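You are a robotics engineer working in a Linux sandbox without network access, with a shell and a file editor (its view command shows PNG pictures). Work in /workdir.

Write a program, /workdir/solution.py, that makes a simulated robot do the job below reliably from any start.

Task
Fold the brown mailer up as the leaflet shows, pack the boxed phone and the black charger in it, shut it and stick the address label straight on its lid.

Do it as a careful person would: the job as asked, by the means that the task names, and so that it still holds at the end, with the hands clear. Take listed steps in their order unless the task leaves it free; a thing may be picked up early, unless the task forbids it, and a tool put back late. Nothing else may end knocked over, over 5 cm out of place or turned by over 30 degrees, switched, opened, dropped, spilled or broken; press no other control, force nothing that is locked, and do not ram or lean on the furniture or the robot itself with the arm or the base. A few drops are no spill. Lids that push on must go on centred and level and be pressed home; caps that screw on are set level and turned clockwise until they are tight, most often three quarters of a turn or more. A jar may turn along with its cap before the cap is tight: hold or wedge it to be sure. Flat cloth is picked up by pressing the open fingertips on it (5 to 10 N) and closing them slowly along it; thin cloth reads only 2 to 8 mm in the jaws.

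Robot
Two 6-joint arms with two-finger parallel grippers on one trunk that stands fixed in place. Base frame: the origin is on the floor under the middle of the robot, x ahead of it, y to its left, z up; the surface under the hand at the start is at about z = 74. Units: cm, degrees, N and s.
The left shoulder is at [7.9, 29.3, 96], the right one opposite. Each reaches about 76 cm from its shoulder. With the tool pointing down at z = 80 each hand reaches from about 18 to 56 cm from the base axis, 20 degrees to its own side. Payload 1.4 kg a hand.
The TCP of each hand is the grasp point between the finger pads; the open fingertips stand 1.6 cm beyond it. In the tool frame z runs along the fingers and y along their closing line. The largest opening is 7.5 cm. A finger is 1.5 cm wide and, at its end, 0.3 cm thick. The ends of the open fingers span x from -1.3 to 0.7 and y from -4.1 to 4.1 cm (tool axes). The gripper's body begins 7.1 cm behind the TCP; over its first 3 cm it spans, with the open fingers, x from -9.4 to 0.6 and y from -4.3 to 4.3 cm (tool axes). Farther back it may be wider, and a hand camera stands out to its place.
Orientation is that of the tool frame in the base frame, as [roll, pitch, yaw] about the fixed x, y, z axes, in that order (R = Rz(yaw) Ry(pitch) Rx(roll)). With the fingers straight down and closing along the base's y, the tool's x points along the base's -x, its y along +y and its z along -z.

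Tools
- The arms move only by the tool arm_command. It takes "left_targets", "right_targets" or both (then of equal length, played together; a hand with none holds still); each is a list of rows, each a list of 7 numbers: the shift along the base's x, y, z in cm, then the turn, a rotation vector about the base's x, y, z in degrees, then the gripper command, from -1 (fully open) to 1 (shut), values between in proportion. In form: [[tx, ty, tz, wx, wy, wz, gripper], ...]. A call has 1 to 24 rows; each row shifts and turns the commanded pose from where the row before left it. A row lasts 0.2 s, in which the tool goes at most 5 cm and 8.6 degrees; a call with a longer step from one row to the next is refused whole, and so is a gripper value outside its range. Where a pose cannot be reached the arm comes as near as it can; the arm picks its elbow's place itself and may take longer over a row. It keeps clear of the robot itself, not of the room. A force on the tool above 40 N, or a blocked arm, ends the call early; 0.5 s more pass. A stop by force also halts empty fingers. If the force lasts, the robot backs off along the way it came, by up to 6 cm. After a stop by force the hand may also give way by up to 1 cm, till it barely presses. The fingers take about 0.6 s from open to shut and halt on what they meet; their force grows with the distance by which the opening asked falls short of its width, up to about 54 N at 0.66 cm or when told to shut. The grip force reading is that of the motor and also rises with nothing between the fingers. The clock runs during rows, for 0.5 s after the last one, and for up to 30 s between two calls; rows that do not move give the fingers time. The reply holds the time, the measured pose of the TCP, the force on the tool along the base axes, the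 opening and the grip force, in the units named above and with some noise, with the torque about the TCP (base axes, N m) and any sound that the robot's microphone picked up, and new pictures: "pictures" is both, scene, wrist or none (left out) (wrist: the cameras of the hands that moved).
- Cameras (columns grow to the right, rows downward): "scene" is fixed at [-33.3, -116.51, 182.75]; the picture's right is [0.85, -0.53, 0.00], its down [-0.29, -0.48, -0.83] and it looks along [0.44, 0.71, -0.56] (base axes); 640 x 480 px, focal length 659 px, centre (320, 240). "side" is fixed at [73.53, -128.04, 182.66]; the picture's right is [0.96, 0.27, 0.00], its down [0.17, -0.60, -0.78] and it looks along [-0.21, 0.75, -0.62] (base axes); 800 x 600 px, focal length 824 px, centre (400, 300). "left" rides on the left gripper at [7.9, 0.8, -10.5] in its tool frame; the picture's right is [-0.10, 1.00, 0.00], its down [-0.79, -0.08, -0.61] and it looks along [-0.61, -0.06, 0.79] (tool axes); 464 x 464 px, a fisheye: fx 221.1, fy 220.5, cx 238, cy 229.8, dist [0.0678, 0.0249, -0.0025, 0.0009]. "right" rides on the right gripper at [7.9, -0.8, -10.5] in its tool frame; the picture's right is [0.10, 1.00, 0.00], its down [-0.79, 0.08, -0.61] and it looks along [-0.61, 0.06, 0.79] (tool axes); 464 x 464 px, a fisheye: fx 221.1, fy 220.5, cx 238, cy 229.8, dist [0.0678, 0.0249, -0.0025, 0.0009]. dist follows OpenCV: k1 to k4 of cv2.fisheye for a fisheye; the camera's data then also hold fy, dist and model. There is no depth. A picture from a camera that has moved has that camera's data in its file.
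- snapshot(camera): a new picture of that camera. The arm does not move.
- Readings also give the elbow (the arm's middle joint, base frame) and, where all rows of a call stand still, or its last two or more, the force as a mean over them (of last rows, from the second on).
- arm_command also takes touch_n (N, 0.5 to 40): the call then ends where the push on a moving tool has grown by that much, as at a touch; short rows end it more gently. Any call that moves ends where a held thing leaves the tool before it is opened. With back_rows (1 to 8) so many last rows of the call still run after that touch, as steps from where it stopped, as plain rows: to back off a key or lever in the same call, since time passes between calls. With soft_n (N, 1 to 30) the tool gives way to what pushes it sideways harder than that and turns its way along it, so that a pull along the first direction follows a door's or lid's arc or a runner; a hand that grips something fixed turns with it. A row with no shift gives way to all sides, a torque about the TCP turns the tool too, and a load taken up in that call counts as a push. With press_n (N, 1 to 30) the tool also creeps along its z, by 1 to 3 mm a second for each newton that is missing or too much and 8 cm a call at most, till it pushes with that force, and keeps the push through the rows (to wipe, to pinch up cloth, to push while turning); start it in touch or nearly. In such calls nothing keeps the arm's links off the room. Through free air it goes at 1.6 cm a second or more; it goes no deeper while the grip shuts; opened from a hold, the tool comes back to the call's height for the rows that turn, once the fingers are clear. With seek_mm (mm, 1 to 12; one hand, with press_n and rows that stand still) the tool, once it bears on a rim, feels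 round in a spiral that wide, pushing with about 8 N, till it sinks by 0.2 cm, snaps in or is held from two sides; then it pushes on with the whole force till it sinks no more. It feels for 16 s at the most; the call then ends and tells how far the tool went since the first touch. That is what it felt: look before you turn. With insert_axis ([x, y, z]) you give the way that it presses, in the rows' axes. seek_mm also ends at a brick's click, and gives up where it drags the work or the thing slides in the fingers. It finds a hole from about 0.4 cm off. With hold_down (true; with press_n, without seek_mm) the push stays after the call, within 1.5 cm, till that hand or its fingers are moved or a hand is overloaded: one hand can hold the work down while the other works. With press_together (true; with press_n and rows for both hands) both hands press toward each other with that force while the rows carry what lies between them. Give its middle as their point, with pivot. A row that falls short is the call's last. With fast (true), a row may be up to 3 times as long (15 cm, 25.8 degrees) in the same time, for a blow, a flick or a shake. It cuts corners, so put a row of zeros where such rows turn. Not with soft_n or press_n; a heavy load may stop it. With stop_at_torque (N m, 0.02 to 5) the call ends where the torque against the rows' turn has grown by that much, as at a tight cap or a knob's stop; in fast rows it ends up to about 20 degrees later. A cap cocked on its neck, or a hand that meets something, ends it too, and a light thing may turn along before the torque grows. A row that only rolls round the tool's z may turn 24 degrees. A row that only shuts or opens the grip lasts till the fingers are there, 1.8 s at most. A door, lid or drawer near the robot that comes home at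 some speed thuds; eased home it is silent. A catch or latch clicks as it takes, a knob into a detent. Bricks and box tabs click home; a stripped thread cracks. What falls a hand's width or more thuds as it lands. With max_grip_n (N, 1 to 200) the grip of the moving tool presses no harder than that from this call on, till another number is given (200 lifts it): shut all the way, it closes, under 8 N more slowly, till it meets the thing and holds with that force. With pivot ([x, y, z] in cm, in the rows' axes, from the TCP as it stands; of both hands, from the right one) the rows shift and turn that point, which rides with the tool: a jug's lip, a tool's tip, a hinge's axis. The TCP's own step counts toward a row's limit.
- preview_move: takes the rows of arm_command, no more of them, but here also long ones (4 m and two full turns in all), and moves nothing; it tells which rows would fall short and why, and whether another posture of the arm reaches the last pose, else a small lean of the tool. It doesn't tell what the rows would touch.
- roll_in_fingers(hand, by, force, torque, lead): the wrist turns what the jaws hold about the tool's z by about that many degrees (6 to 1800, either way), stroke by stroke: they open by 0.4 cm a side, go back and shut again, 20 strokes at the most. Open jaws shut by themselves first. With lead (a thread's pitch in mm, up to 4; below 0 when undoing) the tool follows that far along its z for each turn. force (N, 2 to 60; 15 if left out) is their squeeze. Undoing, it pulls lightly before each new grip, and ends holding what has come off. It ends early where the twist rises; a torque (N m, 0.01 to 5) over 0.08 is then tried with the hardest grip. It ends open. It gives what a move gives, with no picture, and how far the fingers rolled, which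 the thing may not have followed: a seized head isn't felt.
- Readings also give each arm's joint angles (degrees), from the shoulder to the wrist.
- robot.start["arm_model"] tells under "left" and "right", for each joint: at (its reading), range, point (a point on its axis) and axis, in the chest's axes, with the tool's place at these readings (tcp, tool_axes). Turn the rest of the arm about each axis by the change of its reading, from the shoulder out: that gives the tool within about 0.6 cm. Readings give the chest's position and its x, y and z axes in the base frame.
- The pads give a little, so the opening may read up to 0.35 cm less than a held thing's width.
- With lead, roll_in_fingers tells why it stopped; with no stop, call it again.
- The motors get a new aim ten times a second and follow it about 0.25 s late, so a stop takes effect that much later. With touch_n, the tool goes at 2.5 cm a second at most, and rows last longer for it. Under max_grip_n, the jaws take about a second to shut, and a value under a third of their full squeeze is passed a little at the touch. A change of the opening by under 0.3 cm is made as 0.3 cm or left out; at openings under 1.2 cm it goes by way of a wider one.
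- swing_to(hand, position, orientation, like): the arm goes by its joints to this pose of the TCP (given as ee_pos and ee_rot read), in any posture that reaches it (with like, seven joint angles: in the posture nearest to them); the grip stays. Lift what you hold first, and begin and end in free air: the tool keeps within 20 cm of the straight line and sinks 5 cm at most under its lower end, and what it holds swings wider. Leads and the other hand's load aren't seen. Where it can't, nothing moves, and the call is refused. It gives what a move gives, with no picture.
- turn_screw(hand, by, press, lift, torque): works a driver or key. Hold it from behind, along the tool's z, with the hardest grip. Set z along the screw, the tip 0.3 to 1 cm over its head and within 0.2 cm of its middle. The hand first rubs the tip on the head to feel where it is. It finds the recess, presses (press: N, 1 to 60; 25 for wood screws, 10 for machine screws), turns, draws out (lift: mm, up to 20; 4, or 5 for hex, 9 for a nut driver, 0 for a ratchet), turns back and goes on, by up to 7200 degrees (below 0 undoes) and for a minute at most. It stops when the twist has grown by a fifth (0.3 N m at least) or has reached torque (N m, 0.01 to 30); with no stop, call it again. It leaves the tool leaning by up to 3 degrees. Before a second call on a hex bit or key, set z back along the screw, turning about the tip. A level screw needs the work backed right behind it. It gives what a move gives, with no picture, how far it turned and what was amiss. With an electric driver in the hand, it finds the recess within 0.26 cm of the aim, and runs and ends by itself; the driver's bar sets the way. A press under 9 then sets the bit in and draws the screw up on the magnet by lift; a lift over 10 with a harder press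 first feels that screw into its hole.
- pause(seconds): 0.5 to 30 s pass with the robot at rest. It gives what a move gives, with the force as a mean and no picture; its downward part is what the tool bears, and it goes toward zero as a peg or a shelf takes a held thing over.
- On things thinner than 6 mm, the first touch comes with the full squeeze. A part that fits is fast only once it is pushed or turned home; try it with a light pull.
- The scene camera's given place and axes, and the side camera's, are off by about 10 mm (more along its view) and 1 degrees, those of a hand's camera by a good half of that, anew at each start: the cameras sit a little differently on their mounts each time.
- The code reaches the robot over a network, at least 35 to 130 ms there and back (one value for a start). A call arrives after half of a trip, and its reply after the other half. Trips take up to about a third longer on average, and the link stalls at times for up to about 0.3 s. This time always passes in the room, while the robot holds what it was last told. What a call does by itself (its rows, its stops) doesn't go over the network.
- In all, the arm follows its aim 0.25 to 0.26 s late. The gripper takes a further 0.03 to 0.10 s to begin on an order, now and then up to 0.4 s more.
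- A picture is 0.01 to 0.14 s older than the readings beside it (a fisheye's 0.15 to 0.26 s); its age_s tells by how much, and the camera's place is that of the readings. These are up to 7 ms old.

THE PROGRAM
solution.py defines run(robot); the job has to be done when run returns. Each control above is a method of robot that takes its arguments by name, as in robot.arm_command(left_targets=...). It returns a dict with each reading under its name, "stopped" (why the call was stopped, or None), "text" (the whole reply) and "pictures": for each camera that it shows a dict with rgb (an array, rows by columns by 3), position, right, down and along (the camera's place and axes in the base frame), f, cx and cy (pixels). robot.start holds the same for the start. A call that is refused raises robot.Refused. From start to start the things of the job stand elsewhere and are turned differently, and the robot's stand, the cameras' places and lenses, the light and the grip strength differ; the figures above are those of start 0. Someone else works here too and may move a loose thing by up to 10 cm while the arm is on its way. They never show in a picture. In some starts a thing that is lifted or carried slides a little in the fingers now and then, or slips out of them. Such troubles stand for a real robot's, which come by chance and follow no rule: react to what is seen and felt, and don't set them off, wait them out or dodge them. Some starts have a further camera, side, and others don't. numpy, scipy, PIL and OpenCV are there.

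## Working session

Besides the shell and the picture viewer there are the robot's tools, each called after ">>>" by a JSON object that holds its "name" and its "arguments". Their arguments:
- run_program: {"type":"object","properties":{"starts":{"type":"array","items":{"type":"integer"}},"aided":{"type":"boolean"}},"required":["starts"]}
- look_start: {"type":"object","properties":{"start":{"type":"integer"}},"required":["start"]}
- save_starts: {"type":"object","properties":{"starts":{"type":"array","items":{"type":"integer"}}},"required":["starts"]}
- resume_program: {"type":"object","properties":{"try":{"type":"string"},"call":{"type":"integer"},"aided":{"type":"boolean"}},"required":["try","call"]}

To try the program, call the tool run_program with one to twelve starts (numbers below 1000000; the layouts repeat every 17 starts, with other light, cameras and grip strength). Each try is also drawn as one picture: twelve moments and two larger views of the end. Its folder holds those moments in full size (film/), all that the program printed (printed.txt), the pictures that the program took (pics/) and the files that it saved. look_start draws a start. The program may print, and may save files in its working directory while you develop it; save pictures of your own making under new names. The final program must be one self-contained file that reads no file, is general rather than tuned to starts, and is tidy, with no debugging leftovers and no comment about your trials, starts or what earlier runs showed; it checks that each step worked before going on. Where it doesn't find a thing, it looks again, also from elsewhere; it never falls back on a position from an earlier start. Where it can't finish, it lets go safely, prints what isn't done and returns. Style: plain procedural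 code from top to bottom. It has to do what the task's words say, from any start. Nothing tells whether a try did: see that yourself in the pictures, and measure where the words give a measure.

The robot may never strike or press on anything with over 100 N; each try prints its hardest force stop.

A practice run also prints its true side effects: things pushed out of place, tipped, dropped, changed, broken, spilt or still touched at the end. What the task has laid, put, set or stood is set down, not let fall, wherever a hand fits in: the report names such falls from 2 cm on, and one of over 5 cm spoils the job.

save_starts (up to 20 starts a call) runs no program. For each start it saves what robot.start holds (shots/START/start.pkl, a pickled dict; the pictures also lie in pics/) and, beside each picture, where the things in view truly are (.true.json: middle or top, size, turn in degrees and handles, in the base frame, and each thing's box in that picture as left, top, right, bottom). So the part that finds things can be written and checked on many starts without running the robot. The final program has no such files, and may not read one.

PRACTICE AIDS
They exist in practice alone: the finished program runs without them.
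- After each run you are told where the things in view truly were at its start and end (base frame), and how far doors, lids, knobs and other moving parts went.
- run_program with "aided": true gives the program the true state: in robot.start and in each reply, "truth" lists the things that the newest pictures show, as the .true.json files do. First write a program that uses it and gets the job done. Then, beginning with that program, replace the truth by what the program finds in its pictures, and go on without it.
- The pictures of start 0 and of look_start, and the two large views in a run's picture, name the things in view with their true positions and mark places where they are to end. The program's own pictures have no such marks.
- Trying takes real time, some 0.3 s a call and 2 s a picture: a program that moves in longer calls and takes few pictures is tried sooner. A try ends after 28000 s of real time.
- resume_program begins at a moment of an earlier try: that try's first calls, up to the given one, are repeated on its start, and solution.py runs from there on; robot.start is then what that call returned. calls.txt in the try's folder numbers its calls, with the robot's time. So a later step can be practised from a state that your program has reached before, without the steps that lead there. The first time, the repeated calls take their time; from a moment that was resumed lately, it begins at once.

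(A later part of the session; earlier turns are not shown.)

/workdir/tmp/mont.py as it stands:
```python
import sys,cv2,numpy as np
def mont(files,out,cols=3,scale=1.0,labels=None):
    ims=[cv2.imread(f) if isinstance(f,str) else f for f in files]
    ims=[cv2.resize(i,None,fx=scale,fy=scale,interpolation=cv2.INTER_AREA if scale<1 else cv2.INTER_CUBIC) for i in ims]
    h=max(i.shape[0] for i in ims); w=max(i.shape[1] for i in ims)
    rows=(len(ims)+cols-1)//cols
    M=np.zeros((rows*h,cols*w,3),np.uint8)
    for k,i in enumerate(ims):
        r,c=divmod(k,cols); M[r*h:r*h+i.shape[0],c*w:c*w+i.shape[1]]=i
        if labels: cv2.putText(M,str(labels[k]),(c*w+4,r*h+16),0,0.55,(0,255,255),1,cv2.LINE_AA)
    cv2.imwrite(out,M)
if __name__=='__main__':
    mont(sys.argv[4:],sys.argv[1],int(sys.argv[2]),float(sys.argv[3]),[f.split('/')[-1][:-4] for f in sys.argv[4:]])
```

```bash
cd /workdir; cat src/p8_pack.py src/p8b_label.py
```

```text
from p7_fold import *


# ---------------------------------------------------------------- packing

def pack(name):
    """Carries the thing low to the box and lays it in, the charger on the phone. The hand leans away
    from the upright lid."""
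    def pose(u, v, height, opening=0., forward=10.):
        return aim('right', (u, v, height + 0.93), lean(forward, tilt), OUT, opening)

    width = SIZE[name][1]
    floor = CARD + width * 0.08 + (SIZE['phone'][2] if name == 'charger' else 0)
    travel({'left': [aim('left', *OUTLOOKS[-1], frame=ROOM)]})
    _, tilt, _ = pick(name, PACKING_TILTS)
    go('right', pose(-1, 22, 3, forward=0), rest=1)
    S.things[name] = lying(*true_pose('right')[0][:2], 90)
    if holding(name):
        go('right', pose(-1, 21, 10), pose(-0.5, 0, 10), rest=1)
    if not holding(name):
        raise Trouble(f'the {name} slipped from the fingers')
    go('right', pose(0.3, 0, 6.5), pose(0.9, 0, floor + 0.8), pose(0.9, 0, floor), speed=1.2, rest=2)
    S.carried = None
    grip('right', width + 0.6)
    go('right', pose(0.2, 0, 7, width + 0.6), pose(-1.5, 0, 11, width + 0.6), speed=2)


def packed(name):
    """Looks inside the box for a patch of the phone's white or of the charger's black."""
    def patch_inside(view):
        light, brown, _ = view.tones.transpose(2, 0, 1)
        black = ramp(light, -0.35, -0.55) * ramp(brown, -0.2, -0.35) * ramp(brown, -1.4, -1.2)
        shade = patches(view)[1] if name == 'phone' else black
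        return cv2.blur(sample(shade * view.open, project(view, inside)), (12, 12))[6:-6, 6:-6].max()

    look()
    u, v = np.mgrid[-5:5:0.25, -8.5:8.5:0.25]
    inside = S.mailer.origin + np.dstack([u, v, np.full_like(u, 2.5)]) @ S.mailer.axes.T
    return max(map(patch_inside, S.views)) > 0.55


# ---------------------------------------------------------------- shutting the lid

def lid_tilt():
    return fold('back') + fold('lid') - 90


def on_lid(lid, along, off=0., v=0.):
    return vec(DEPTH, v, HEIGHT + CARD / 2) + rot_y(-lid) @ (off, 0, along)


def on_flap(lid, flap, along, off=0., v=0.):
    return on_lid(lid, LID_LENGTH, 0, v) + rot_y(-lid - flap) @ (off, 0, along)


def flap_pose(hand, lid, flap, opening=0., push=0., v=4.8):
    """Jaws round the flap, from over its free edge."""
    return aim(hand, on_flap(lid, flap, 2.8, 0, v), rot_y(-lid - flap) @ lean(0, 30), OUT, opening,
               force=rot_y(-lid) @ -UP * push)


def take_flap(hand):
    lid, flap = lid_tilt(), fold('flap')
    travel({hand: [flap_pose(hand, lid, flap + 5, 5, v=v) for v in (22, 4.8)]})
    grip(hand, 0, max_grip_n=200)
    if read_opening(hand) < 0.08:
        raise Trouble('the flap is not in the fingers')
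    go(hand, flap_pose(hand, lid, flap + 5, push=4), speed=1, rest=1)


def fold_wing(hand):
    """The near finger sweeps the wing round, and the jaws pinch it flat on the lid."""
    def pose(angle, opening, push=0., radius=3.7, gap=0.7):
        c, s = cos_sin(angle)
        point = on_lid(lid, 5.85, 0.2 - radius * s + gap * c, WING_V + radius * c + gap * s)
        return aim(hand, point, lean(0, 58), OUT, opening, FRONT, vec(-c, -s, 0) * push)

    lid, start = lid_tilt(), max(fold(hand + ' wing'), 0)
    take_flap(OTHER[hand])
    sweep = [(angle, np.interp(angle, (0, 20, 60, 80, 100, 120, 165), (2, 3, 6.5, 7, 7, 6, 2)),
              np.interp(angle, (0, 20, 100, 120, 165), (0, 1.5, 3, 3, 0))) for angle in np.linspace(start, 165, 11)]
    outside = pose(*sweep[0][:2], radius=8, gap=2.5)
    travel({hand: [above(outside, 6), outside, pose(*sweep[0][:2], gap=2.5)]})
    go(hand, *[pose(*step) for step in sweep], speed=0.9, rest=1, max_grip_n=200)
    go(hand, aim(hand, on_lid(lid, 5.85, v=5), lean(0, 58), OUT), speed=0.5, rest=4)
    go(hand, pose(165, 2), pose(140, 4.5), pose(120, 6.5), pose(90, OPEN), pose(70, OPEN), pose(60, OPEN, radius=8), speed=1.5)
    let_go(OTHER[hand])


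def wing_stands(hand):
    name = hand + ' wing'
    return look([{name: 92}], {name: (0, 110), 'lid': (-10, 20)})[name] > 88


def straddle(lid, flap, tilt, along=4.2, gap=0.15, slack=0.):
    """The near fingertip on the flap and the far one, but for some slack, on the back of the lid."""
    span = (along * cos_sin(min(180 - flap, 90))[1] + CARD) / cos_sin(lid - tilt)[0]
    return aim('right', on_flap(lid, flap, along, gap), lean(tilt, 22), OUT, min(span + slack, OPEN), FRONT)


def follow(hand, way):
    """Leads the fingertips through the poses one by one, making up for what they have lagged so far."""
    lead = 0
    for pose in way:
        go(hand, shifted(pose, lead), speed=1, rest=1)
        p, R = read_pose(hand)
        lead = np.clip(lead + 0.7 * (pose[0] - p + (pose[1] - R)[:, 2] * TIP), -2, 2)


def fold_flap():
    """Turns the flap in the jaws, no further than needed: its spring is what will keep the lid shut."""
    lid, flap = lid_tilt(), fold('flap')
    take_flap('right')
    for angles, push in ((np.linspace((lid, flap), (-10, 94), 11), 4), (np.linspace((-10, 94), (-2, 50), 6), 2)):
        go('right', *[flap_pose('right', *pair, push=push) for pair in angles[1:]], rest=1)
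    let_go('right')


def flap_folded():
    return look([{'flap': 45}], {'flap': (0, 80), 'lid': (-10, 20)})['flap'] > 30


def tuck_flap():
    """The jaws straddle the flap's crease and squeeze the flap in while they bring the lid down.
    The far finger then holds the lid while the flap is let out against the front wall."""
    def holding_lid(angle, opening):
        return aim('right', on_lid(angle, 6, 0.3), lean(15, 22), OUT, opening, BACK)

    lid, flap = lid_tilt(), fold('flap')
    ready = straddle(lid, flap, 12 + 0.25 * lid, gap=1.5, slack=2.5)
    travel({'right': [shifted(ready, vec(-3, -6, 1)), ready]})
    lid = np.clip(lid, 5, 42)
    way = [straddle(lid, angle, 8 + 0.25 * lid, slack=2.5 * ramp(angle, 115, 80)) for angle in (70, 90, 106)]
    way += [straddle(angle, 117, 8 + 0.25 * angle) for angle in np.linspace(lid, 42, 2 + int(42 - lid) // 10)[1:]]
    way += [straddle(48, 124, 21), straddle(55, 126, 25), straddle(63, 126, 28, 3.8), straddle(71, 118, 28, 3.1)]
    follow('right', way + [holding_lid(77, 5.5), holding_lid(82, 7)])
    go('right', holding_lid(70, 7), holding_lid(45, 7), speed=1)


def flap_tucked():
    folds = look([{'lid': 70, 'flap': 104}, {'lid': 38, 'flap': 58}], {'lid': (20, 92), 'flap': (40, 112)})
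    return folds['lid'] > 58 and folds['flap'] + folds['lid'] > 158


def shut_lid():
    def pose(lid, push=0.):
        return aim('right', on_lid(lid, 8.5, 0.3), lean(15, 22), OUT, force=-UP * push)

    lid = lid_tilt()
    travel({'right': [above(pose(lid - 15), 6), pose(lid - 15)]})
    go('right', pose(lid), pose((lid + 90) / 2, 2), pose(90, 4), pose(90, 9), speed=0.7, rest=2)
    go('right', pose(90), pose(70), speed=0.7)


def lid_shut():
    return look([{'lid': 91, 'flap': 88}], {'lid': (60, 96)})['lid'] > 86
from p8_pack import *


# ---------------------------------------------------------------- the label
# The label's near end sticks out from the feeder. The left hand takes it there, with the fingers
# lying along the label, and can lay it down only while they point to the right of straight ahead.

TAB = 3.07
HINGE = TAB - SIZE['label'][0] / 2
LAYING_HEADING = -27


def label_pose(label, opening=0., ahead=0., lift=0., twist=0.):
    """The left fingertips on the label's near end, which they bend up."""
    camera, turn, tilt = S.label_grasp
    c, s = cos_sin(tilt)
    point = label.origin + label.axes @ (HINGE - 1.5 * c + ahead, -2, 1.5 * s + lift)
    R = label.axes @ rot_x(twist) @ rot_y(tilt) @ rot_z(turn) @ tool_axes(BACK, camera)
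    return goal('left', point, R, opening, give=4)


def room_left(command):
    """How far the left hand keeps from its joints' limits, the stand and the wall at the bench's end."""
    q = inverse('left', *command[:2], np.zeros(3))[0] + S.error['left'][:6]
    low, high = S.arm['left'].limits
    wall = table_grid(0, 1.)[0, S.wood[20:60].sum(0) > 12, 1].max() - 1
    reach = max((command[0] + GRIPPER[:, :3] @ command[1].T)[:, 1] + GRIPPER[:, 3])
    return min(min(q - low) / 3, min(high - q) / 3, stand_gap(command), wall - reach)


def choose_label_grasp():
    """(side of the camera, turn, tilt) of the grasp that leaves the arm the most room."""
    label, merits = S.things['label'], {}
    for S.label_grasp in product((IN, OUT), (0, 8, 15, 22, 30), (38, 45, 52)):
        try:
            room = min(room_left(label_pose(label, ahead=-3)), room_left(label_pose(label, lift=1, twist=-16)))
        except Trouble:
            continue
        merits[S.label_grasp] = min(room, 4) - 0.08 * abs(S.label_grasp[1] - 15) - 0.08 * S.label_grasp[2]
    if not merits:
        raise Trouble('the label lies out of reach')
    S.label_grasp = max(merits, key=merits.get)


def turn_box():
    """Both hands squeeze the box by its sides and slide it to where the label can be laid on it."""
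    def squeeze(gap, push=0.):
        return {hand: [aim(hand, (0, WIDTH + 0.4 + gap, 3.3), lean(15 - 0.6 * side * heading(S.mailer.axes), 32),
                           force=vec(0, -push, 0))] for hand, side in SIDE.items()}

    spot('label', 'left')
    choose_label_grasp()
    start = vec(*S.mailer.origin[:2], heading(S.mailer.axes))
    end = vec(44, np.clip(start[1] + 3, -6, 3), LAYING_HEADING - S.label_grasp[1])
    travel({hand: [above(pose, 10), pose] for hand, (pose,) in squeeze(2.5).items()})
    move(squeeze(0), speed=1)
    for pose in np.linspace(start, end, 9):
        S.mailer.origin, S.mailer.axes = vec(*pose[:2], TABLE), rot_z(pose[2])
        move(squeeze(0, 7), speed=1, turn=4)
    move(squeeze(2.5), speed=1)


def box_turned():
    return lid_shut() and abs(heading(S.mailer.axes) + S.label_grasp[1] - LAYING_HEADING) < 10


def take_label():
    """Pinches the label's free end and peels it off the feeder with a twist."""
    label = spot('label', 'left')
    for _ in range(4):
        choose_label_grasp()
        travel({'left': [label_pose(label, 4.5, -1, 10), label_pose(label, 4.5, -3, 3)]})
        seen = find('label', photograph('left'))
        if seen.score < 0.4:
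            rise('left', height=20)
            seen = spot('label', 'left')
        change = np.linalg.norm(seen.origin - label.origin)
        label = S.things['label'] = seen
        if change < 1.5 and true_pose('left')[0][2] < TABLE + 15:
            break
    travel({'left': [label_pose(label, 4.5, -3, -0.4)]})
    go('left', label_pose(label, 4.5, 0, -0.4), speed=1, rest=1)
    grip('left', 0, max_grip_n=200)
    for twist in (-4, -8, -12, -16):
        go('left', label_pose(label, 0, 0.1, 0.8, twist), speed=0.7, rest=1)
    go('left', label_pose(label, 0, 0.3, 3, -8), label_pose(label, 0, 0.3, 8), speed=1.5)


def over_lid(u, v, height, push=0.):
    return aim('right', (u, v, HEIGHT + height), lean(-4, 18), OUT, force=-UP * push)


def lid_face(view):
    """The middle of the lid's top, as this very picture shows it."""
    box, _ = fit_mailer([view], S.mailer, vec(0.6, 0.6, 0.4, 1.5, 1.5, 2), np.full(6, 1e-3), {'lid': 1.5, 'back': 1.5})
    if box.match < 0.4:
        raise Trouble('the lid was not found')
    R, t = (frames[NAMES.index('lid')] for frames in panel_frames(box.origin, box.axes, box.folds))
    return SimpleNamespace(origin=t + R @ (LID_U + LID_LENGTH / 2, 0, -CARD / 2), axes=R @ rot_y(180))


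def see_label(guess, bend):
    """The label near a guess, its near end bent up by so many degrees."""
    view, (length, width, _), (c, s) = photograph('right'), SIZE['label'], cos_sin(bend)
    corners = np.array([(u, v, z) for v in (-width / 2, width / 2)
                        for u, z in ((HINGE - TAB * c, TAB * s), (HINGE, 0), (length / 2, 0))])
    starts = [SimpleNamespace(origin=guess.origin + guess.axes @ (u, v, 0), axes=guess.axes)
              for u in (0, -1, 1) for v in (0, -1.2, 1.2)]
    fits = [fit_outline(view, patches(view)[1], corners, start, vec(1, 1, 0.7, 4, 6, 5)) for start in starts]
    return max(fits, key=lambda fit: fit.match)


def off_lid(height):
    """The label's place, or one above it."""
    return SimpleNamespace(origin=S.lid.origin + S.lid.axes @ (0, -1, height), axes=S.lid.axes)


def label_taken():
    """Brings the label over the lid, where the right camera can tell how it hangs."""
    waiting = moved(S.mailer, S.mailer.axes[:2, 1] * 12)
    travel({'left': [label_pose(waiting, lift=HEIGHT + 9)]})
    travel({'right': [over_lid(1.8, 0, 12), over_lid(1.8, 0, 7)]})
    S.lid = lid_face(photograph('right'))
    travel({'left': [label_pose(waiting, lift=HEIGHT + 3), label_pose(off_lid(3))]})
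    guess = off_lid(2.5)
    guess.axes = guess.axes @ rot_y(10)
    label = see_label(guess, S.label_grasp[2] - 10)
    S.label = label if label.match > 0.5 else None
    return S.label is not None


def lay_label():
    """The right camera guides the label onto the lid. The right fingertips then pin it there,
    for its glue holds on to the left hand's lower finger."""
    if S.label is None and not label_taken():
        raise Trouble('the label is not in the fingers')
    label, S.label = S.label, None
    clearance = 0.7 + SIZE['label'][0] / 2 * max(-label.axes[2, 0], 0)
    for height in [clearance + 0.8] + [clearance] * 6:
        shift = (off_lid(height).origin - label.origin) @ S.lid.axes
        turn = rotvec(label.axes.T @ S.lid.axes)
        if (abs(shift) < (0.15, 0.6, 0.4)).all() and abs(turn[2]) < 1 and height == clearance:
            break
        shift, turn = S.lid.axes @ (shift * (0.8, 0.8, 0.9)), S.lid.axes @ (turn * (0.6, 0, 0.8))
        go('left', shifted(turned(S.command['left'], label.origin, turn), shift), speed=1, rest=2)
        label = see_label(SimpleNamespace(origin=label.origin + shift, axes=rot(turn) @ label.axes), S.label_grasp[2] - 10)
        if label.match < 0.5:
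            raise Trouble('the label was lost from sight')
    go('left', above(S.command['left'], -clearance), speed=0.4, rest=1)
    go('right', over_lid(1.8, -1, 1.5), over_lid(1.8, -1, 0), over_lid(1.8, -1, 0, 9), speed=0.6, rest=3)
    grip('left', 1.5)
    go('left', shifted(S.command['left'], S.lid.axes[:, 0] * -3), speed=0.5, rest=1)
    go('left', shifted(S.command['left'], S.lid.axes[:, 0] * -1 + UP * 7), speed=1.5)
    go('right', over_lid(1.8, -1, 0), over_lid(1.8, -1, 3), speed=1.5)


def label_on_lid(bend=10):
    travel({'left': [aim('left', *OUTLOOKS[-1], frame=ROOM)], 'right': [over_lid(0, 0, 9)]})
    S.lid = lid_face(photograph('right'))
    label = see_label(off_lid(0), bend)
    return label if label.match > 0.5 else None


def press_label():
    for u, v in ((0, -1), (-3, -1), (-3, 2), (2.5, 2), (2.5, -4), (-3, -4)):
        go('right', over_lid(u, v, 2), over_lid(u, v, 0), over_lid(u, v, 0, 8), speed=1, rest=2)
        go('right', over_lid(u, v, 0), over_lid(u, v, 2), speed=1.5)


def label_straight():
    label = label_on_lid(0)
    return label and abs(heading(S.lid.axes.T @ label.axes)) < 6 and lid_shut()
```

```bash
cd /workdir; cat harness.py; cat solution.py; cat tmp/g.sh tmp/l.sh tmp/v.py; tmp/g.sh 109 0 200 200
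```

```text
# dev only: recorder + checkpoints around the program in src/
import sys,os,pickle,glob,traceback,importlib,time,json
sys.path[:0]=['/workdir/src','/workdir']
import numpy as np
np.set_printoptions(precision=2,suppress=True,linewidth=220,legacy='1.25')
import p9_main as M, p4_calib, p2_arm
from p9_main import *
MODS=[m for k,m in sys.modules.items() if re.match(r'p\d\w?_',k)]
def patch(name,f):
    for m in MODS:
        if hasattr(m,name): setattr(m,name,f)
D=SimpleNamespace(n=0,truth={},step='',cam='side',film=False,views=0,split=None,also=None)
def log(*a):
    with open('log.txt','a') as f: print(*a,file=f)
def ab(n): return {'base':'tip','back':'bk','front':'fw','lid':'lid','flap':'flap'}.get(n) or ''.join(w[0] for w in n.replace('brown mailer ','').split())
def tstate(all=False):
    out={ab(k):round(t['now']) for k,t in D.truth.items() if 'now' in t and (all or abs(t['now'])>3)}
    m=D.truth.get('brown mailer'); s=f"M({m['centre'][0]},{m['centre'][1]},{m['yaw']+90:.0f},t{m['tilt']})" if m else ''
    if 'label' in D.step:
        l=D.truth.get('address label'); f=D.truth.get('label feeder',{}); a=m['yaw']+90
        rel=(vec(*l['centre'])-m['centre'])@rot_z(a)
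        return s+f" lid={out.get('lid')} L{l['centre']} rel{rel[:2].round(1)} yaw{wrapped(l['yaw']+90-a):.0f} t{l['tilt']} z{l['foot_top_z']} fd{f.get('centre')}"
    return s+' '+' '.join(f'{k}={v}' for k,v in sorted(out.items()))
def where():
    fr=[x for x in traceback.extract_stack() if '/src/p' in x.filename and x.name not in('move','play','carry_out','go','grip','travel','photograph','<listcomp>','<dictcomp>','<genexpr>')]
    return '>'.join(f'{x.name}:{x.lineno}' for x in fr[-2:])
BIG=('robot','views','reading','sightings','wood','mat','zone','free','arm','mount','places')
class Rec:
    def __init__(f,robot): f.r=robot; f.start=robot.start; f.Refused=robot.Refused; f.take(robot.start,0)
    def take(f,r,n=1):
        D.n+=n
        for t in r.get('truth') or []: D.truth[t['name']]=t
        return r
    def small(f):
        with open('small.pkl','ab') as g: pickle.dump((D.n,{k:v for k,v in vars(S).items() if k not in BIG},tstate()),g)
    def snapshot(f,camera):
        r=f.take(f.r.snapshot(camera=camera)); return r
    def pause(f,**k): return f.take(f.r.pause(**k))
    def preview_move(f,**k): D.n+=1; return f.r.preview_move(**k)
    def arm_command(f,**k):
        keys=[x for x in k if x.endswith('_targets')]; n=len(k[keys[0]])
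        if D.film and D.split and where().endswith(tuple(D.split[1:])) and n>D.split[0]:
            for i in range(0,n,D.split[0]):
                r=f.arm_command(**{**k,**{x:k[x][i:i+D.split[0]] for x in keys}})
                if r['stopped']: break
            return r
        f.small()
        with open('rows.pkl','ab') as g: pickle.dump((D.n+1,k),g)
        film=D.film and not where().startswith(D.skip); r=f.take(f.r.arm_command(**k)); S.reading=r; out=[]
        for h in HANDS:
            if h+'_targets' in k or film:
                t=fingertip(h) if hasattr(S,'mailer') else vec(0,0,0)
                out.append(f"{h[0].upper()}{t.round(1)} w{r[h+'_gripper_width']:.2f} g{r[h+'_grip_force']:.0f} F{np.round(r[h+'_contact_force']).astype(int)}".replace('  ',' '))
        short=[v for x,v in r.items() if 'out of reach' in x]; n=D.n
        if film: f.take(f.r.snapshot(camera=D.cam))
        if film and D.also: f.take(f.r.snapshot(camera=D.also))
        log(f'#{n}',where(),*out,r.get('heard') or '',('STOP '+r['stopped'][:90]) if r['stopped'] else '',('SHORT '+short[0]) if short else '',tstate() if film else '')
        return r
class Strict(Exception): pass
def checkpoint(index):
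    D.marks[index]=(D.n,S.reading['time'],pickle.dumps(({k:v for k,v in vars(S).items() if k not in('robot','reading','views')},D.truth)))
    pickle.dump(D.marks,open('marks.pkl','wb'))
def run(robot,until=None,film=(),extra=None,resume=None,skip=('look','zzz'),keep=True,split=None,pre=None,at=None,lead=None,start=None):
    D.split=split; rec=Rec(robot); first=0; D.marks={}; D.skip=tuple(skip)
    D.cam='side' if robot.start['time']>0 or 'side' in robot.start['pictures'] else 'scene'
    if robot.start['time']>0:
        t=robot.start['time']; cands=[]
        for p in sorted(glob.glob(f'/workdir/runs/{resume}*/marks.pkl')):
            marks=pickle.load(open(p,'rb')); cands+=[(abs(v[1]-t),k,marks) for k,v in marks.items()]
        e,first,marks=min(cands,key=lambda c:c[:2]); D.marks={k:v for k,v in marks.items() if k<first}
        if at:
            first=max(k for k,v in marks.items() if v[0]<=at); D.marks={k:v for k,v in marks.items() if k<=first}
        D.n=marks[first][0]; state,D.truth=pickle.loads(marks[first][2]); S.carried=None; vars(S).update(state); S.robot,S.reading=rec,robot.start
        if at:
            D.n=at; small={}; n=0; g=os.path.exists(os.path.dirname(p)+'/small.pkl') and open(os.path.dirname(p)+'/small.pkl','rb')
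            while g:
                n,small,_=pickle.load(g)
                if n>=at: break
            vars(S).update(small); log('at',n); first=first+1 if start is None else start
        D.cam=getattr(S,'devcam','side'); log('resumed',first,round(e,2))
    else: set_up(rec); S.devcam=D.cam
    if pre: pre()
    if getattr(D,'strict',True) and robot.start['time']>0: patch('back_off',lambda:(_ for _ in ()).throw(Strict('strict')))
    real_photo=p4_calib.photograph
    def photo(hand):
        snap=rec.snapshot; got={}
        def spy(camera): r=snap(camera); got.update(r['pictures'][camera]); return r
        rec.snapshot=spy; v=real_photo(hand); rec.snapshot=snap; v.n=D.n
        if keep:
            with open('views.pkl','ab') as f: pickle.dump((D.n,D.step,where(),hand,got,{k:x for k,x in S.reading.items() if k not in('pictures','text','truth','arm_model')},dict(S.error),getattr(S,'mailer',None),dict(D.truth)),f)
        return v
    patch('photograph',photo)
    if hasattr(M,'look'):
        real_look=M.look
        def look(*a,**k):
            t0=time.process_time(); r=real_look(*a,**k); m=S.mailer
            log(f"   LOOK {m.origin[0]:.1f},{m.origin[1]:.1f},{heading(m.axes):.0f} z{m.origin[2]-74:.1f} m{getattr(m,'match',0):.2f} {time.process_time()-t0:.0f}s",' '.join(f'{ab(k)}={v:.0f}' for k,v in sorted(m.folds.items()) if abs(v)>3),'| T',tstate()); return r
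        patch('look',look)
    real_see=M.see_label
    def see(*a):
        l=real_see(*a); log('   LOOK label',round(l.match,2),(l.origin-S.lid.origin)@S.lid.axes,rotvec(S.lid.axes.T@l.axes).round(1),'| T',tstate()); return l
    patch('see_label',see)
    real_find=M.find
    def find(name,view):
        t=real_find(name,view); T=D.truth.get({'phone':'boxed phone','charger':'black charger','label':'address label'}[name],{})
        if D.step!='find the things': log('   LOOK find',name,round(t.score,2),t.origin[:2].round(1),round(heading(t.axes)),'| T',T.get('centre'),T.get('yaw'),T.get('tilt'))
        return t
    patch('find',find)
    real_plan=M.plan_room
    def plan():
        real_plan()
        for name,t in S.things.items():
            T=D.truth.get({'phone':'boxed phone','charger':'black charger','label':'address label'}[name],{}); log('   NOTE',name,round(getattr(t,'score',-1),2),t.origin[:2].round(1),round(heading(t.axes)),'| T',T.get('centre'),T.get('yaw'))
        log('   NOTE mailer',S.mailer.origin[:2].round(1),round(heading(S.mailer.axes)),len(S.sightings),'place',S.place.origin[:2],S.side_place.origin[:2],'| T',tstate())
    patch('plan_room',plan)
    M.print=lambda *a:(print(*a),log(*a))
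    try:
        pickle.dump(D.marks,open('marks.pkl','wb'))
        if lead: D.film=bool(film); lead()
        for index,(name,act,check) in list(enumerate(M.STEPS))[first:]:
            S.reading=rec.take(robot.pause(seconds=.5))
            D.step=name; checkpoint(index)
            if until is not None and index>until: break
            D.film=index in film; log(f'== {index} {name} @{D.n}'); t0=time.process_time(); ok=M.carry_out(name,act,check); log(f'   done cpu {time.process_time()-t0:.0f}s',tstate())
            if not ok: raise Trouble('failed four times')
        if extra: D.film=False; extra()
    except (Trouble,Strict,robot.Refused) as e:
        print('TROUBLE',D.step,e); log('TROUBLE',e,'|'.join(f'{x.name}:{x.lineno}' for x in traceback.extract_tb(e.__traceback__)))
    print('end',D.step,tstate())
import sys; sys.path.insert(0,'/workdir')
import harness
from harness import *
def lead():
    D.also='left'
    import p7_fold
    def stop(end): raise Trouble('end')
    patch('push_front_wall',stop); fold_front_wall()
def run(robot): harness.run(robot, film=(6,), resume='108_start59', lead=lead, split=(2,'fold_front_wall:112','fold_front_wall:115'))
#!/bin/bash
# g.sh RUN from to : compact film log
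sed 's/  */ /g; s/\[ /[/g; s/ [a-z_]*:[0-9]*>/ /; s/(row [0-9]*: the arm would/(/' /workdir/runs/$1*/log.txt | sed -n ${2:-1},${3:-999}p | cut -c1-${4:-220}
#!/bin/bash
# compact log summary: l.sh RUNprefix
for d in /workdir/runs/$1*; do echo "-- $(basename $d)"; grep -E '^==|LOOK|rouble|TROUBLE|STOP|SHORT|NOTE' $d/log.txt | sed 's/  */ /g' | cut -c1-${2:-230}; done
# usage: v.py run cam cols scale [from to] [crop x0 y0 x1 y1]
import glob,cv2,sys,os
sys.path.insert(0,'/workdir/tmp')
from mont import mont
a=sys.argv
d=glob.glob(f'/workdir/runs/{a[1]}*')[0]
fs=sorted((f for c in a[2].split(',') for f in glob.glob(f'{d}/pics/*{c}.png')),key=lambda f:int(os.path.basename(f).split('_')[0]))
fs=[f for f in fs if not os.path.basename(f).startswith('000')]
if len(a)>6: fs=fs[int(a[5]):int(a[6])]
ims=[]
for f in fs:
    i=cv2.imread(f)
    if i.shape[0]==464: i=i[::-1,::-1].copy()
    if len(a)>7: x0,y0,x1,y1=map(int,a[7:11]); i=i[y0:y1,x0:x1]
    ims.append(i)
print(len(fs)); mont(ims,'/workdir/tmp/a.png',int(a[3]),float(a[4]),[os.path.basename(f)[:-4] for f in fs])sed: -e expression #1, char 6: invalid usage of line address 0
```

```bash
cd /workdir; tmp/g.sh 109 1 200 240; ls runs/109*/pics | head -50; python tmp/v.py 109 side 4 1.0 0 16 230 180 560 400
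```

```text
resumed 6 0.0
#155 press:63 L[-3.9 17. 18.4] w0.00 g36 F[0 1 -1] R[8.7 0.7 3.9] w0.00 g40 F[0 -1 1] M(38.5,1.1,-1,t0) bw=20 lbe=93 rbe=90
#158 press:64 L[-3.9 17. 18.5] w0.00 g36 F[0 0 -1] R[8.5 0.7 0.5] w0.00 g39 F[0 0 5] M(38.9,1.1,-1,t20) bw=20 lbe=93 rbe=90
#161 fold_front_wall:111 L[-8.7 3.4 5.5] w7.50 g0 F[0 1 1] R[8.5 0.7 0.5] w0.00 g40 F[2 0 6] M(38.9,1.1,-1,t20) bw=20 lbe=92 rbe=90
#164 fold_front_wall:112 L[-7.3 3.4 4.8] w7.50 g0 F[2 0 0] R[8.5 0.7 0.5] w0.00 g40 F[0 -1 5] M(38.9,1.1,-1,t20) bw=20 lbe=92 rbe=90
#167 fold_front_wall:112 L[-5.7 3.4 4.5] w7.50 g0 F[1 0 0] R[8.5 0.7 0.5] w0.00 g40 F[0 -1 6] M(38.9,1.1,-1,t20) bw=20 lbe=92 rbe=90
#170 fold_front_wall:112 L[-5.7 3.4 4.5] w7.50 g0 F[0 0 1] R[8.5 0.7 0.5] w0.00 g39 F[0 0 5] M(38.9,1.1,-1,t20) bw=20 lbe=92 rbe=90
#173 rise:43 L[-5.7 3.4 4.5] w7.50 g0 F[0 1 1] R[8.1 1. 5.9] w0.00 g40 F[-3 -3 0] M(38.9,1.1,-1,t20) bw=20 lbe=92 rbe=90
#176 fold_front_wall:114 L[-5.7 3.4 4.5] w7.50 g0 F[0 0 2] R[-1.6 0.5 4.8] w0.00 g40 F[0 0 0] M(38.9,1.1,-1,t20) bw=20 lbe=92 rbe=90
#179 fold_front_wall:115 L[-5.7 3.4 4.5] w7.50 g0 F[1 1 1] R[-1.7 0.5 3.6] w0.00 g40 F[0 1 1] M(38.9,1.1,-1,t20) bw=20 lbe=92 rbe=90
#182 fold_front_wall:115 L[-5.7 3.5 4.5] w7.50 g0 F[-1 1 1] R[-1.6 0.4 3.1] w0.00 g39 F[0 -1 3] M(39.0,1.1,-2,t18) bw=20 lbe=92 rbe=90
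#185 fold_front_wall:115 L[-6.1 3.7 4. ] w7.50 g0 F[0 0 0] R[-1.7 0.3 2.4] w0.00 g39 F[-1 0 3] M(39.0,1.2,-3,t13) bw=19 fw=6 lbe=92 rbe=90
#188 fold_front_wall:115 L[-6.2 3.9 3.8] w7.50 g0 F[1 0 0] R[-1.6 0.2 1.8] w0.00 g40 F[0 0 6] M(39.1,1.3,-4,t9) bw=19 fw=10 lbe=92 rbe=90
#191 fold_front_wall:115 L[-6.7 4.3 3.5] w7.50 g0 F[-1 0 0] R[-1.5 0.1 1. ] w0.00 g39 F[1 1 8] M(39.3,1.4,-5,t4) bw=19 fw=12 lbe=92 rbe=90
#194 fold_front_wall:115 L[-6.4 4. 3.7] w7.50 g0 F[0 1 0] R[-1.5 0.2 0.3] w0.00 g39 F[0 0 9] M(39.3,1.3,-5,t0) bw=19 lbe=92 rbe=90
#197 fold_front_wall:115 L[-6.4 4. 3.8] w7.50 g0 F[0 1 -1] R[-1.5 0.2 0.3] w0.00 g39 F[2 2 14] M(39.3,1.3,-5,t0) bw=19 lbe=92 rbe=90
#200 fold_front_wall:115 L[-6.4 3.9 3.8] w7.50 g0 F[-1 0 0] R[-1.6 0.3 0.3] w0.00 g40 F[1 -1 13] M(39.3,1.3,-5,t0) bw=19 lbe=92 rbe=90
TROUBLE end run:119|lead:8|fold_front_wall:116|stop:7
186_side.json
186_side.png
187_left.json
187_left.png
189_side.json
189_side.png
190_left.json
190_left.png
192_side.json
192_side.png
193_left.json
193_left.png
195_side.json
195_side.png
196_left.json
196_left.png
199_side.json
199_side.png
200_left.json
200_left.png
202_side.json
202_side.png
203_left.json
203_left.png
205_side.json
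205_side.png
206_left.json
206_left.png
208_side.json
208_side.png
209_left.json
209_left.png
211_side.json
211_side.png
212_left.json
212_left.png
214_side.json
214_side.png
215_left.json
215_left.png
217_side.json
217_side.png
218_left.json
218_left.png
220_side.json
220_side.png
221_left.json
221_left.png
223_side.json
223_side.png
16
```

View /workdir/tmp/a.png

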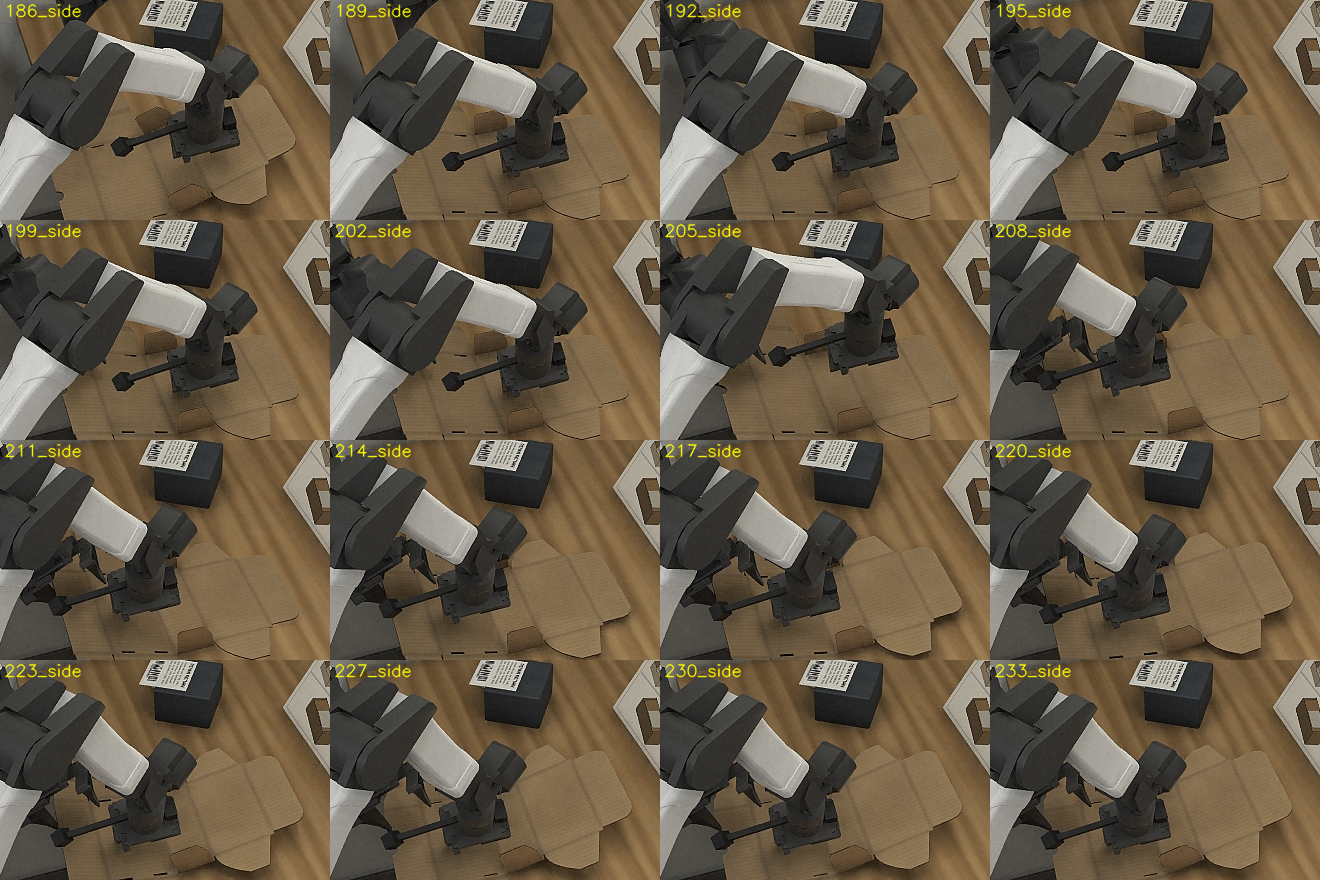

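```bash
cd /workdir; python tmp/v.py 109 left 4 0.72 2 14
```

```text
12
```

View /workdir/tmp/a.png

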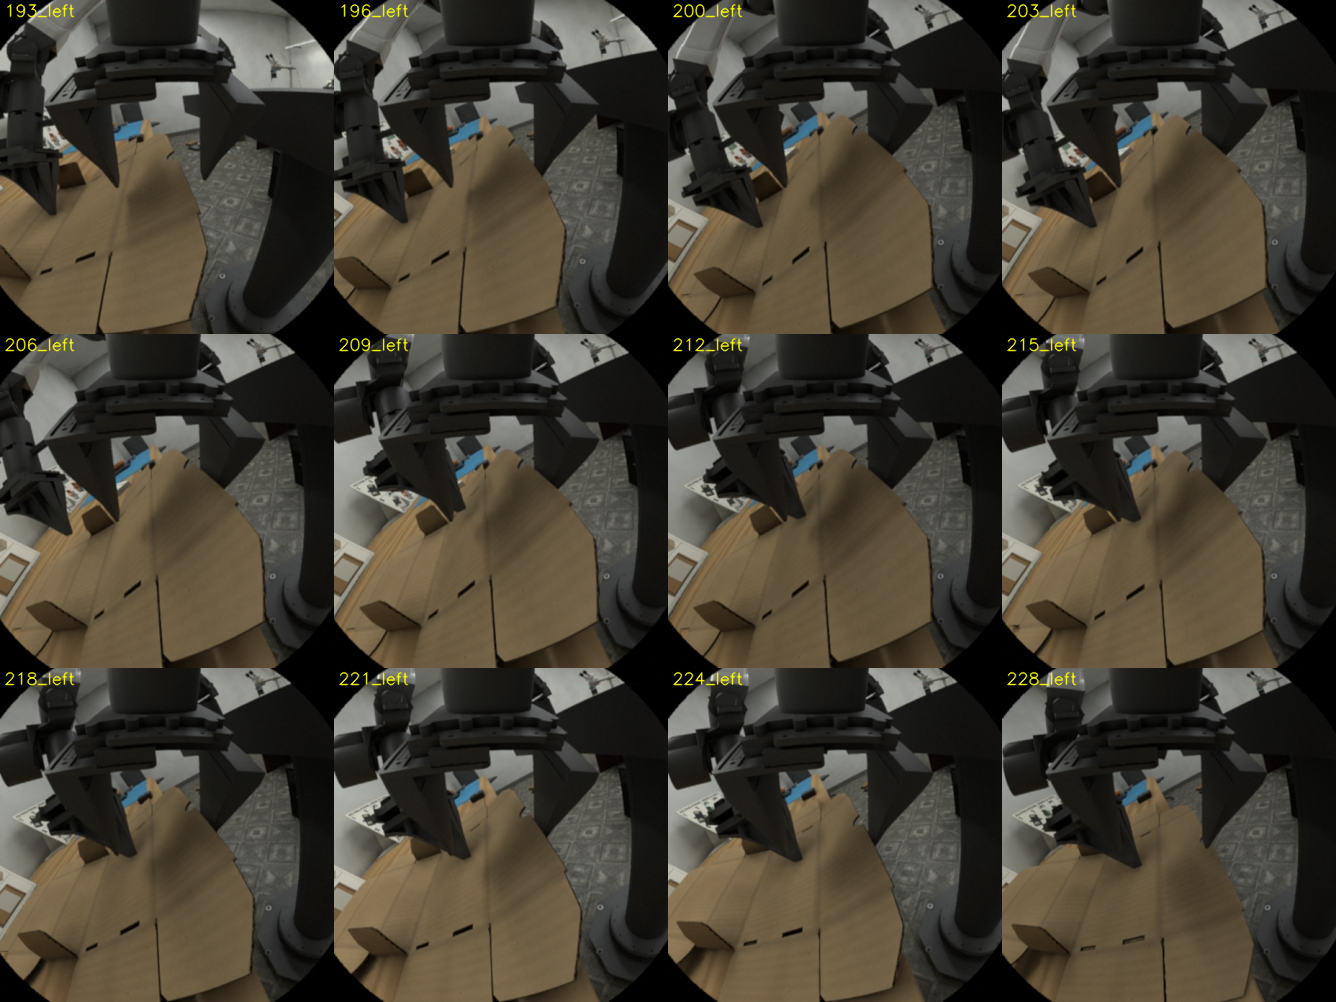

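```bash
cd /workdir; cat dry.py | head -80; cat tmp/dry8.py; cat src/p3b_find.py
```

```text
# offline reach / hand-hand check: python dry.py FIRST LAST  x,y ...
import sys,os,pickle,traceback
sys.path[:0]=['/workdir']; os.makedirs('/tmp/dry',exist_ok=True); os.chdir('/tmp/dry')
from harness import *
import p2_arm
from scipy.spatial.transform import Rotation as Rot
X=np.array([[0,.3,1,.7],[-1,.7,-2,1.3],[-3,1,-5,2],[7.9,0,-10.5,2.5],[-7.5,2.5,-8.5,2],[-1,2.5,-8.5,2],[-3,0,-13,3.5],[-3,0,-18,3.5],[-8,0,-12,2.5],[3,0,-13,1.5],[-3,0,-23,3.5]],float)
C=np.vstack([X[:,:3],X[:,:3]*[1,-1,1]]); RR=np.r_[X[:,3],X[:,3]]
def balls(p,R,w):
    c=C.copy(); c[:3,1]+=w/2; c[len(X):len(X)+3,1]-=w/2; return p+c@R.T
W={}
def warn(kind,val):
    fr=[x for x in traceback.extract_stack() if re.search('src/p[6-9]',x.filename) and x.name[0]!='<' and x.name not in('pose','carry_out')]
    k=(f'{fr[-1].name}:{fr[-1].lineno}',kind); W[k]=max(W.get(k,-99),round(float(val),1))
class Fake:
    Refused=Trouble
    def __init__(f):
        st=pickle.load(open('/workdir/shots/0/start.pkl','rb')); f.start=st
        f.st={h:[vec(35,17*SIDE[h],95),tool_axes(lean(),FRONT),0.] for h in HANDS}; f.q={}
    def reply(f):
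        r={'time':0,'stopped':None,'text':'','heard':'click, click'}
        for h in HANDS:
            p,R,w=f.st[h]; r.update({h+'_ee_pos':p,h+'_ee_rot':Rot.from_matrix(R).as_euler('xyz',degrees=True),h+'_contact_force':[0,0,0],h+'_gripper_width':max(w,getattr(f,'held',0)),h+'_joint angles':np.insert(f.q.get(h,S.arm[h].zero),2,0)})
        return r
    def pause(f,**k): return f.reply()
    def arm_command(f,**k):
        for i in range(max(len(k.get(h+'_targets',[])) for h in HANDS)):
            for h in HANDS:
                if h+'_targets' in k or h not in f.q:
                    r=k.get(h+'_targets',[[0]*6+[1]]*24)[i]; p,R,g=f.st[h]; f.st[h]=[p+r[:3],rot(r[3:6])@R,(1-r[6])*3.75]
                    f.q[h],e,a=real_inverse(h,*f.st[h][:2],np.zeros(3))
                    if a>2 or e>.3: warn(h[0]+' rowreach',a+10*e)
                    lo=(balls(*f.st[h])[:,2]-RR)[np.arange(22)%11>2].min()-74
                    if lo<0: warn(h[0]+' low',-lo)
            d=(np.linalg.norm(balls(*f.st['left'])[:,None]-balls(*f.st['right'])[None],axis=-1)-RR[:,None]-RR).min()
            if d<.6: warn('hands',.6-d)
            for h in HANDS:
                P=forward(h,f.q[h])[2]; L=np.array([P[2]+(P[3]-P[2])*t for t in np.linspace(0,1,7)]+[P[4]]); g=OTHER[h]
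                P=forward(g,f.q[g])[2]; B=np.vstack([balls(*f.st[g]),[P[2]+(P[3]-P[2])*t for t in np.linspace(0,1,7)],[P[4]]])
                e=(np.linalg.norm(L[:,None]-B[None],axis=-1)-4-np.r_[RR,[4]*8]).min()
                if e<3: warn('arms',3-e)
                P=forward(h,f.q[h])[2]; c=f.st[h][0]+GRIPPER[:,:3]@f.st[h][1].T; d=P[2]-P[1]; t=np.clip((c-P[1])@d/(d@d),0,1)
                e=(np.linalg.norm(c-P[1]-t[:,None]*d,axis=1)-GRIPPER[:,3]-3.8).min()
                if e<1.5: warn(h[0]+' upperarm',1.5-e)
        return f.reply()
real_inverse=p2_arm.inverse; real_off=p2_arm.off_the_stand
def inv(h,*a):
    q,e,l=real_inverse(h,*a)
    if l>1: warn(h[0]+' lean',l)
    return q,e,l
def off(c):
    o=real_off(c)
    if apart(c,o)[1]>1: warn('stand',apart(c,o)[1])
    return o
patch('inverse',inv); patch('off_the_stand',off); patch('photograph',lambda h:None)
def loc(views,ms,unsure):
    m=ms[0]
    m.match=1
    if 'base' in unsure and m.folds.get('back',0)<30: m.folds.update(base=17,back=0)
    return m
patch('locate',loc)
def setup(x,y,yaw=0):
    f=Fake(); set_up(f); S.reading=f.reply(); S.command={h:tuple(f.st[h]) for h in HANDS}; S.mailer=lying(x,y,yaw); S.place=lying(x,y,0); S.side_place=lying(max(x,37),y,0); f.held=.2; W.clear(); return f
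if __name__=='__main__':
  for a in sys.argv[3:]:
    setup(*map(float,a.split(','))); i0=int(sys.argv[1])
    if i0>5: S.mailer.folds.update(base=17,back=0,front=85*(i0>6))
    for name,act,check in M.STEPS[i0:int(sys.argv[2])+1]:
        try: act(); check()
        except Trouble as e: print(a,name,'TROUBLE',e)
    print(a,'; '.join(f'{k[0]} {k[1]} {v}' for k,v in W.items()))
import sys; sys.path.insert(0,'/workdir')
from dry import *
import p8_pack
for a in sys.argv[1:]:
    f=setup(*map(float,a.split(',')))
    S.mailer.folds.update(back=89,front=89); S.things={'phone':lying(46,-31,0),'charger':lying(36,-34,0)}
    patch('find',lambda n,v:SimpleNamespace(**{**vars(S.things[n]),'score':1})); patch('holding',lambda n:True); patch('share_inside',lambda *a:1)
    for name,act,check in M.STEPS[11:]:
        try: act(); check()
        except Trouble as e: print(a,name,'TROUBLE',e)
    print(a,'; '.join(f'{k[0]} {k[1]} {v}' for k,v in W.items()))
from p3_see import *


# ---------------------------------------------------------------- finding things

SIZE = {'phone': vec(13.2, 5.8, 1.7), 'charger': vec(4.75, 3.8, 2.1), 'label': vec(9.2, 9.6, 0)}
FEEDER_TOP = 7.5
LEVEL = vec(1, 1, 1e-3, 1e-3, 1e-3, 1)  # times a slack: what a thing that lies flat is free to do


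def lying(x, y, yaw, height=0.):
    return SimpleNamespace(origin=vec(x, y, TABLE + height), axes=rot_z(yaw), folds={})


def from_above(view, image, height, cell):
    return sample((image * view.open).astype(np.float32), project(view, table_grid(height, cell)))


def patches(view):
    """How much each pixel looks like anything but wood, card or the blue mat; like white; like black."""
    light, brown, green = view.tones.transpose(2, 0, 1)
    mat = ramp(green, -0.42, -0.5) * ramp(brown, -0.9, -1.1)
    foreign = np.maximum(ramp(brown, -0.15, -0.3), ramp(light, -0.7, -0.9)) * (1 - mat)
    white = ramp(light - 1.5 * brown, 0.45, 0.8) * ramp(light, -0.45, -0.3) * (1 - mat)
    return foreign, white, foreign * ramp(light, -0.15, -0.35)


def likely_places(view, images, stencils, height, cell, yaws):
    """The best places (score, x, y, yaw) for stencils laid over images that are seen from above."""
    grid, maps = table_grid(height, cell), [from_above(view, image, height, cell) for image in images]
    cells = np.stack(np.mgrid[-32:33, -32:33], -1) * cell
    places = []
    for yaw in yaws:
        score = sum(cv2.filter2D(layer, -1, stencil.astype(np.float32), borderType=cv2.BORDER_CONSTANT)
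                    for layer, stencil in zip(maps, stencils(cells @ rot_z(yaw)[:2, :2])))
        best = np.unravel_index(score.argmax(), score.shape)
        places.append((score[best], *grid[best][:2], yaw))
    return sorted(places, reverse=True)


def blank_guesses(view):
    """Places where the table shows a patch of the blank's shape that is less brown than the wood."""
    def stencils(cells):
        inside = (panel_at(cells) >= 0).astype(np.float32)
        return inside - cv2.GaussianBlur(inside, (0, 0), 2.5), -0.02 * inside

    brown = view.tones[..., 1]
    images = np.clip(-0.1 - brown, -0.1, 0.1) * (brown > -0.33) * view.clear, (brown < -0.33) * view.clear
    return [lying(*place[1:]) for place in likely_places(view, images, stencils, CARD, 1., range(-180, 180, 6))[:5]]


def box_corners(size):
    return np.array([(x, y, z) for x in (-0.5, 0.5) for y in (-0.5, 0.5) for z in (0, 1)]) * size


def fit_outline(view, patch, corners, thing, slack, widths=(6, 3, 2, 1.5)):
    """Lays the outline of a convex thing on that of a patch, which may be a little too fat or thin."""
    origin, axes, total = thing.origin, thing.axes, np.zeros(7)
    for width in widths:
        points = origin + corners @ axes.T
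        hull = points[cv2.convexHull(project(view, points).astype(np.float32), returnPoints=False).ravel()]
        edges = np.roll(hull, -1, 0) - hull
        points = (hull[:, None] + edges[:, None] * np.linspace(0.15, 0.85, 6)[:, None]).reshape(-1, 3)
        normals, offsets, strength, weight = edge_marks(
            view, points, np.repeat(edges / 14, 6, 0), int(2.2 * width + 2.5), patch)
        J, offsets = np.c_[pose_jacobian(view, points, normals, origin), np.ones(len(points))], offsets - total[6]
        step, _ = pull_to_edges(J, offsets, strength, np.diag(np.r_[slack, 1] ** -2.), -total, [width] * 5)
        origin, axes, total = origin + step[:3], rot(step[3:6]) @ axes, total + step
    return SimpleNamespace(origin=origin, axes=axes, seen=weight.mean(),
                           match=weight @ support(offsets, strength, 1.5) / (weight.sum() + 1e-9))


def find(name, view):
    """The phone, the charger or the label on its feeder, with a score that is near 1 for a good sight.
    The label's x axis points away from the robot, to the end that sticks on the feeder."""
    size, (foreign, white, black) = SIZE[name], patches(view)

    def stencils(cells):
        outside = (abs(cells) - size[:2] / 2).max(-1) - size[2] / 2
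        inside, around = outside < -size[2] / 2, (outside > 0.7) & (outside < 2.7)
        return inside / inside.sum(), around / around.sum()

    images = {'phone': (white, -foreign), 'charger': (black, -1.5 * ramp(view.tones[..., 1], -0.15, -0.3)),
              'label': (white, np.minimum(black, 0.7) - 2 * white - 0.3)}[name]
    foot = FEEDER_TOP if name == 'label' else 0
    (score, x, y, yaw), = likely_places(view, images, stencils, foot + size[2] * 0.7, 0.5, range(-90, 90, 6))[:1]
    thing = lying(x, y, wrapped(yaw, 90 if name == 'label' else 180), foot)
    thing = fit_outline(view, white if name == 'label' else foreign, box_corners(size), thing,
                        LEVEL * vec(2, 2, 1, 1, 1, 15))
    thing.score = min(score / 0.7, 1) * thing.match * min(thing.seen / 0.6, 1)
    return thing
```

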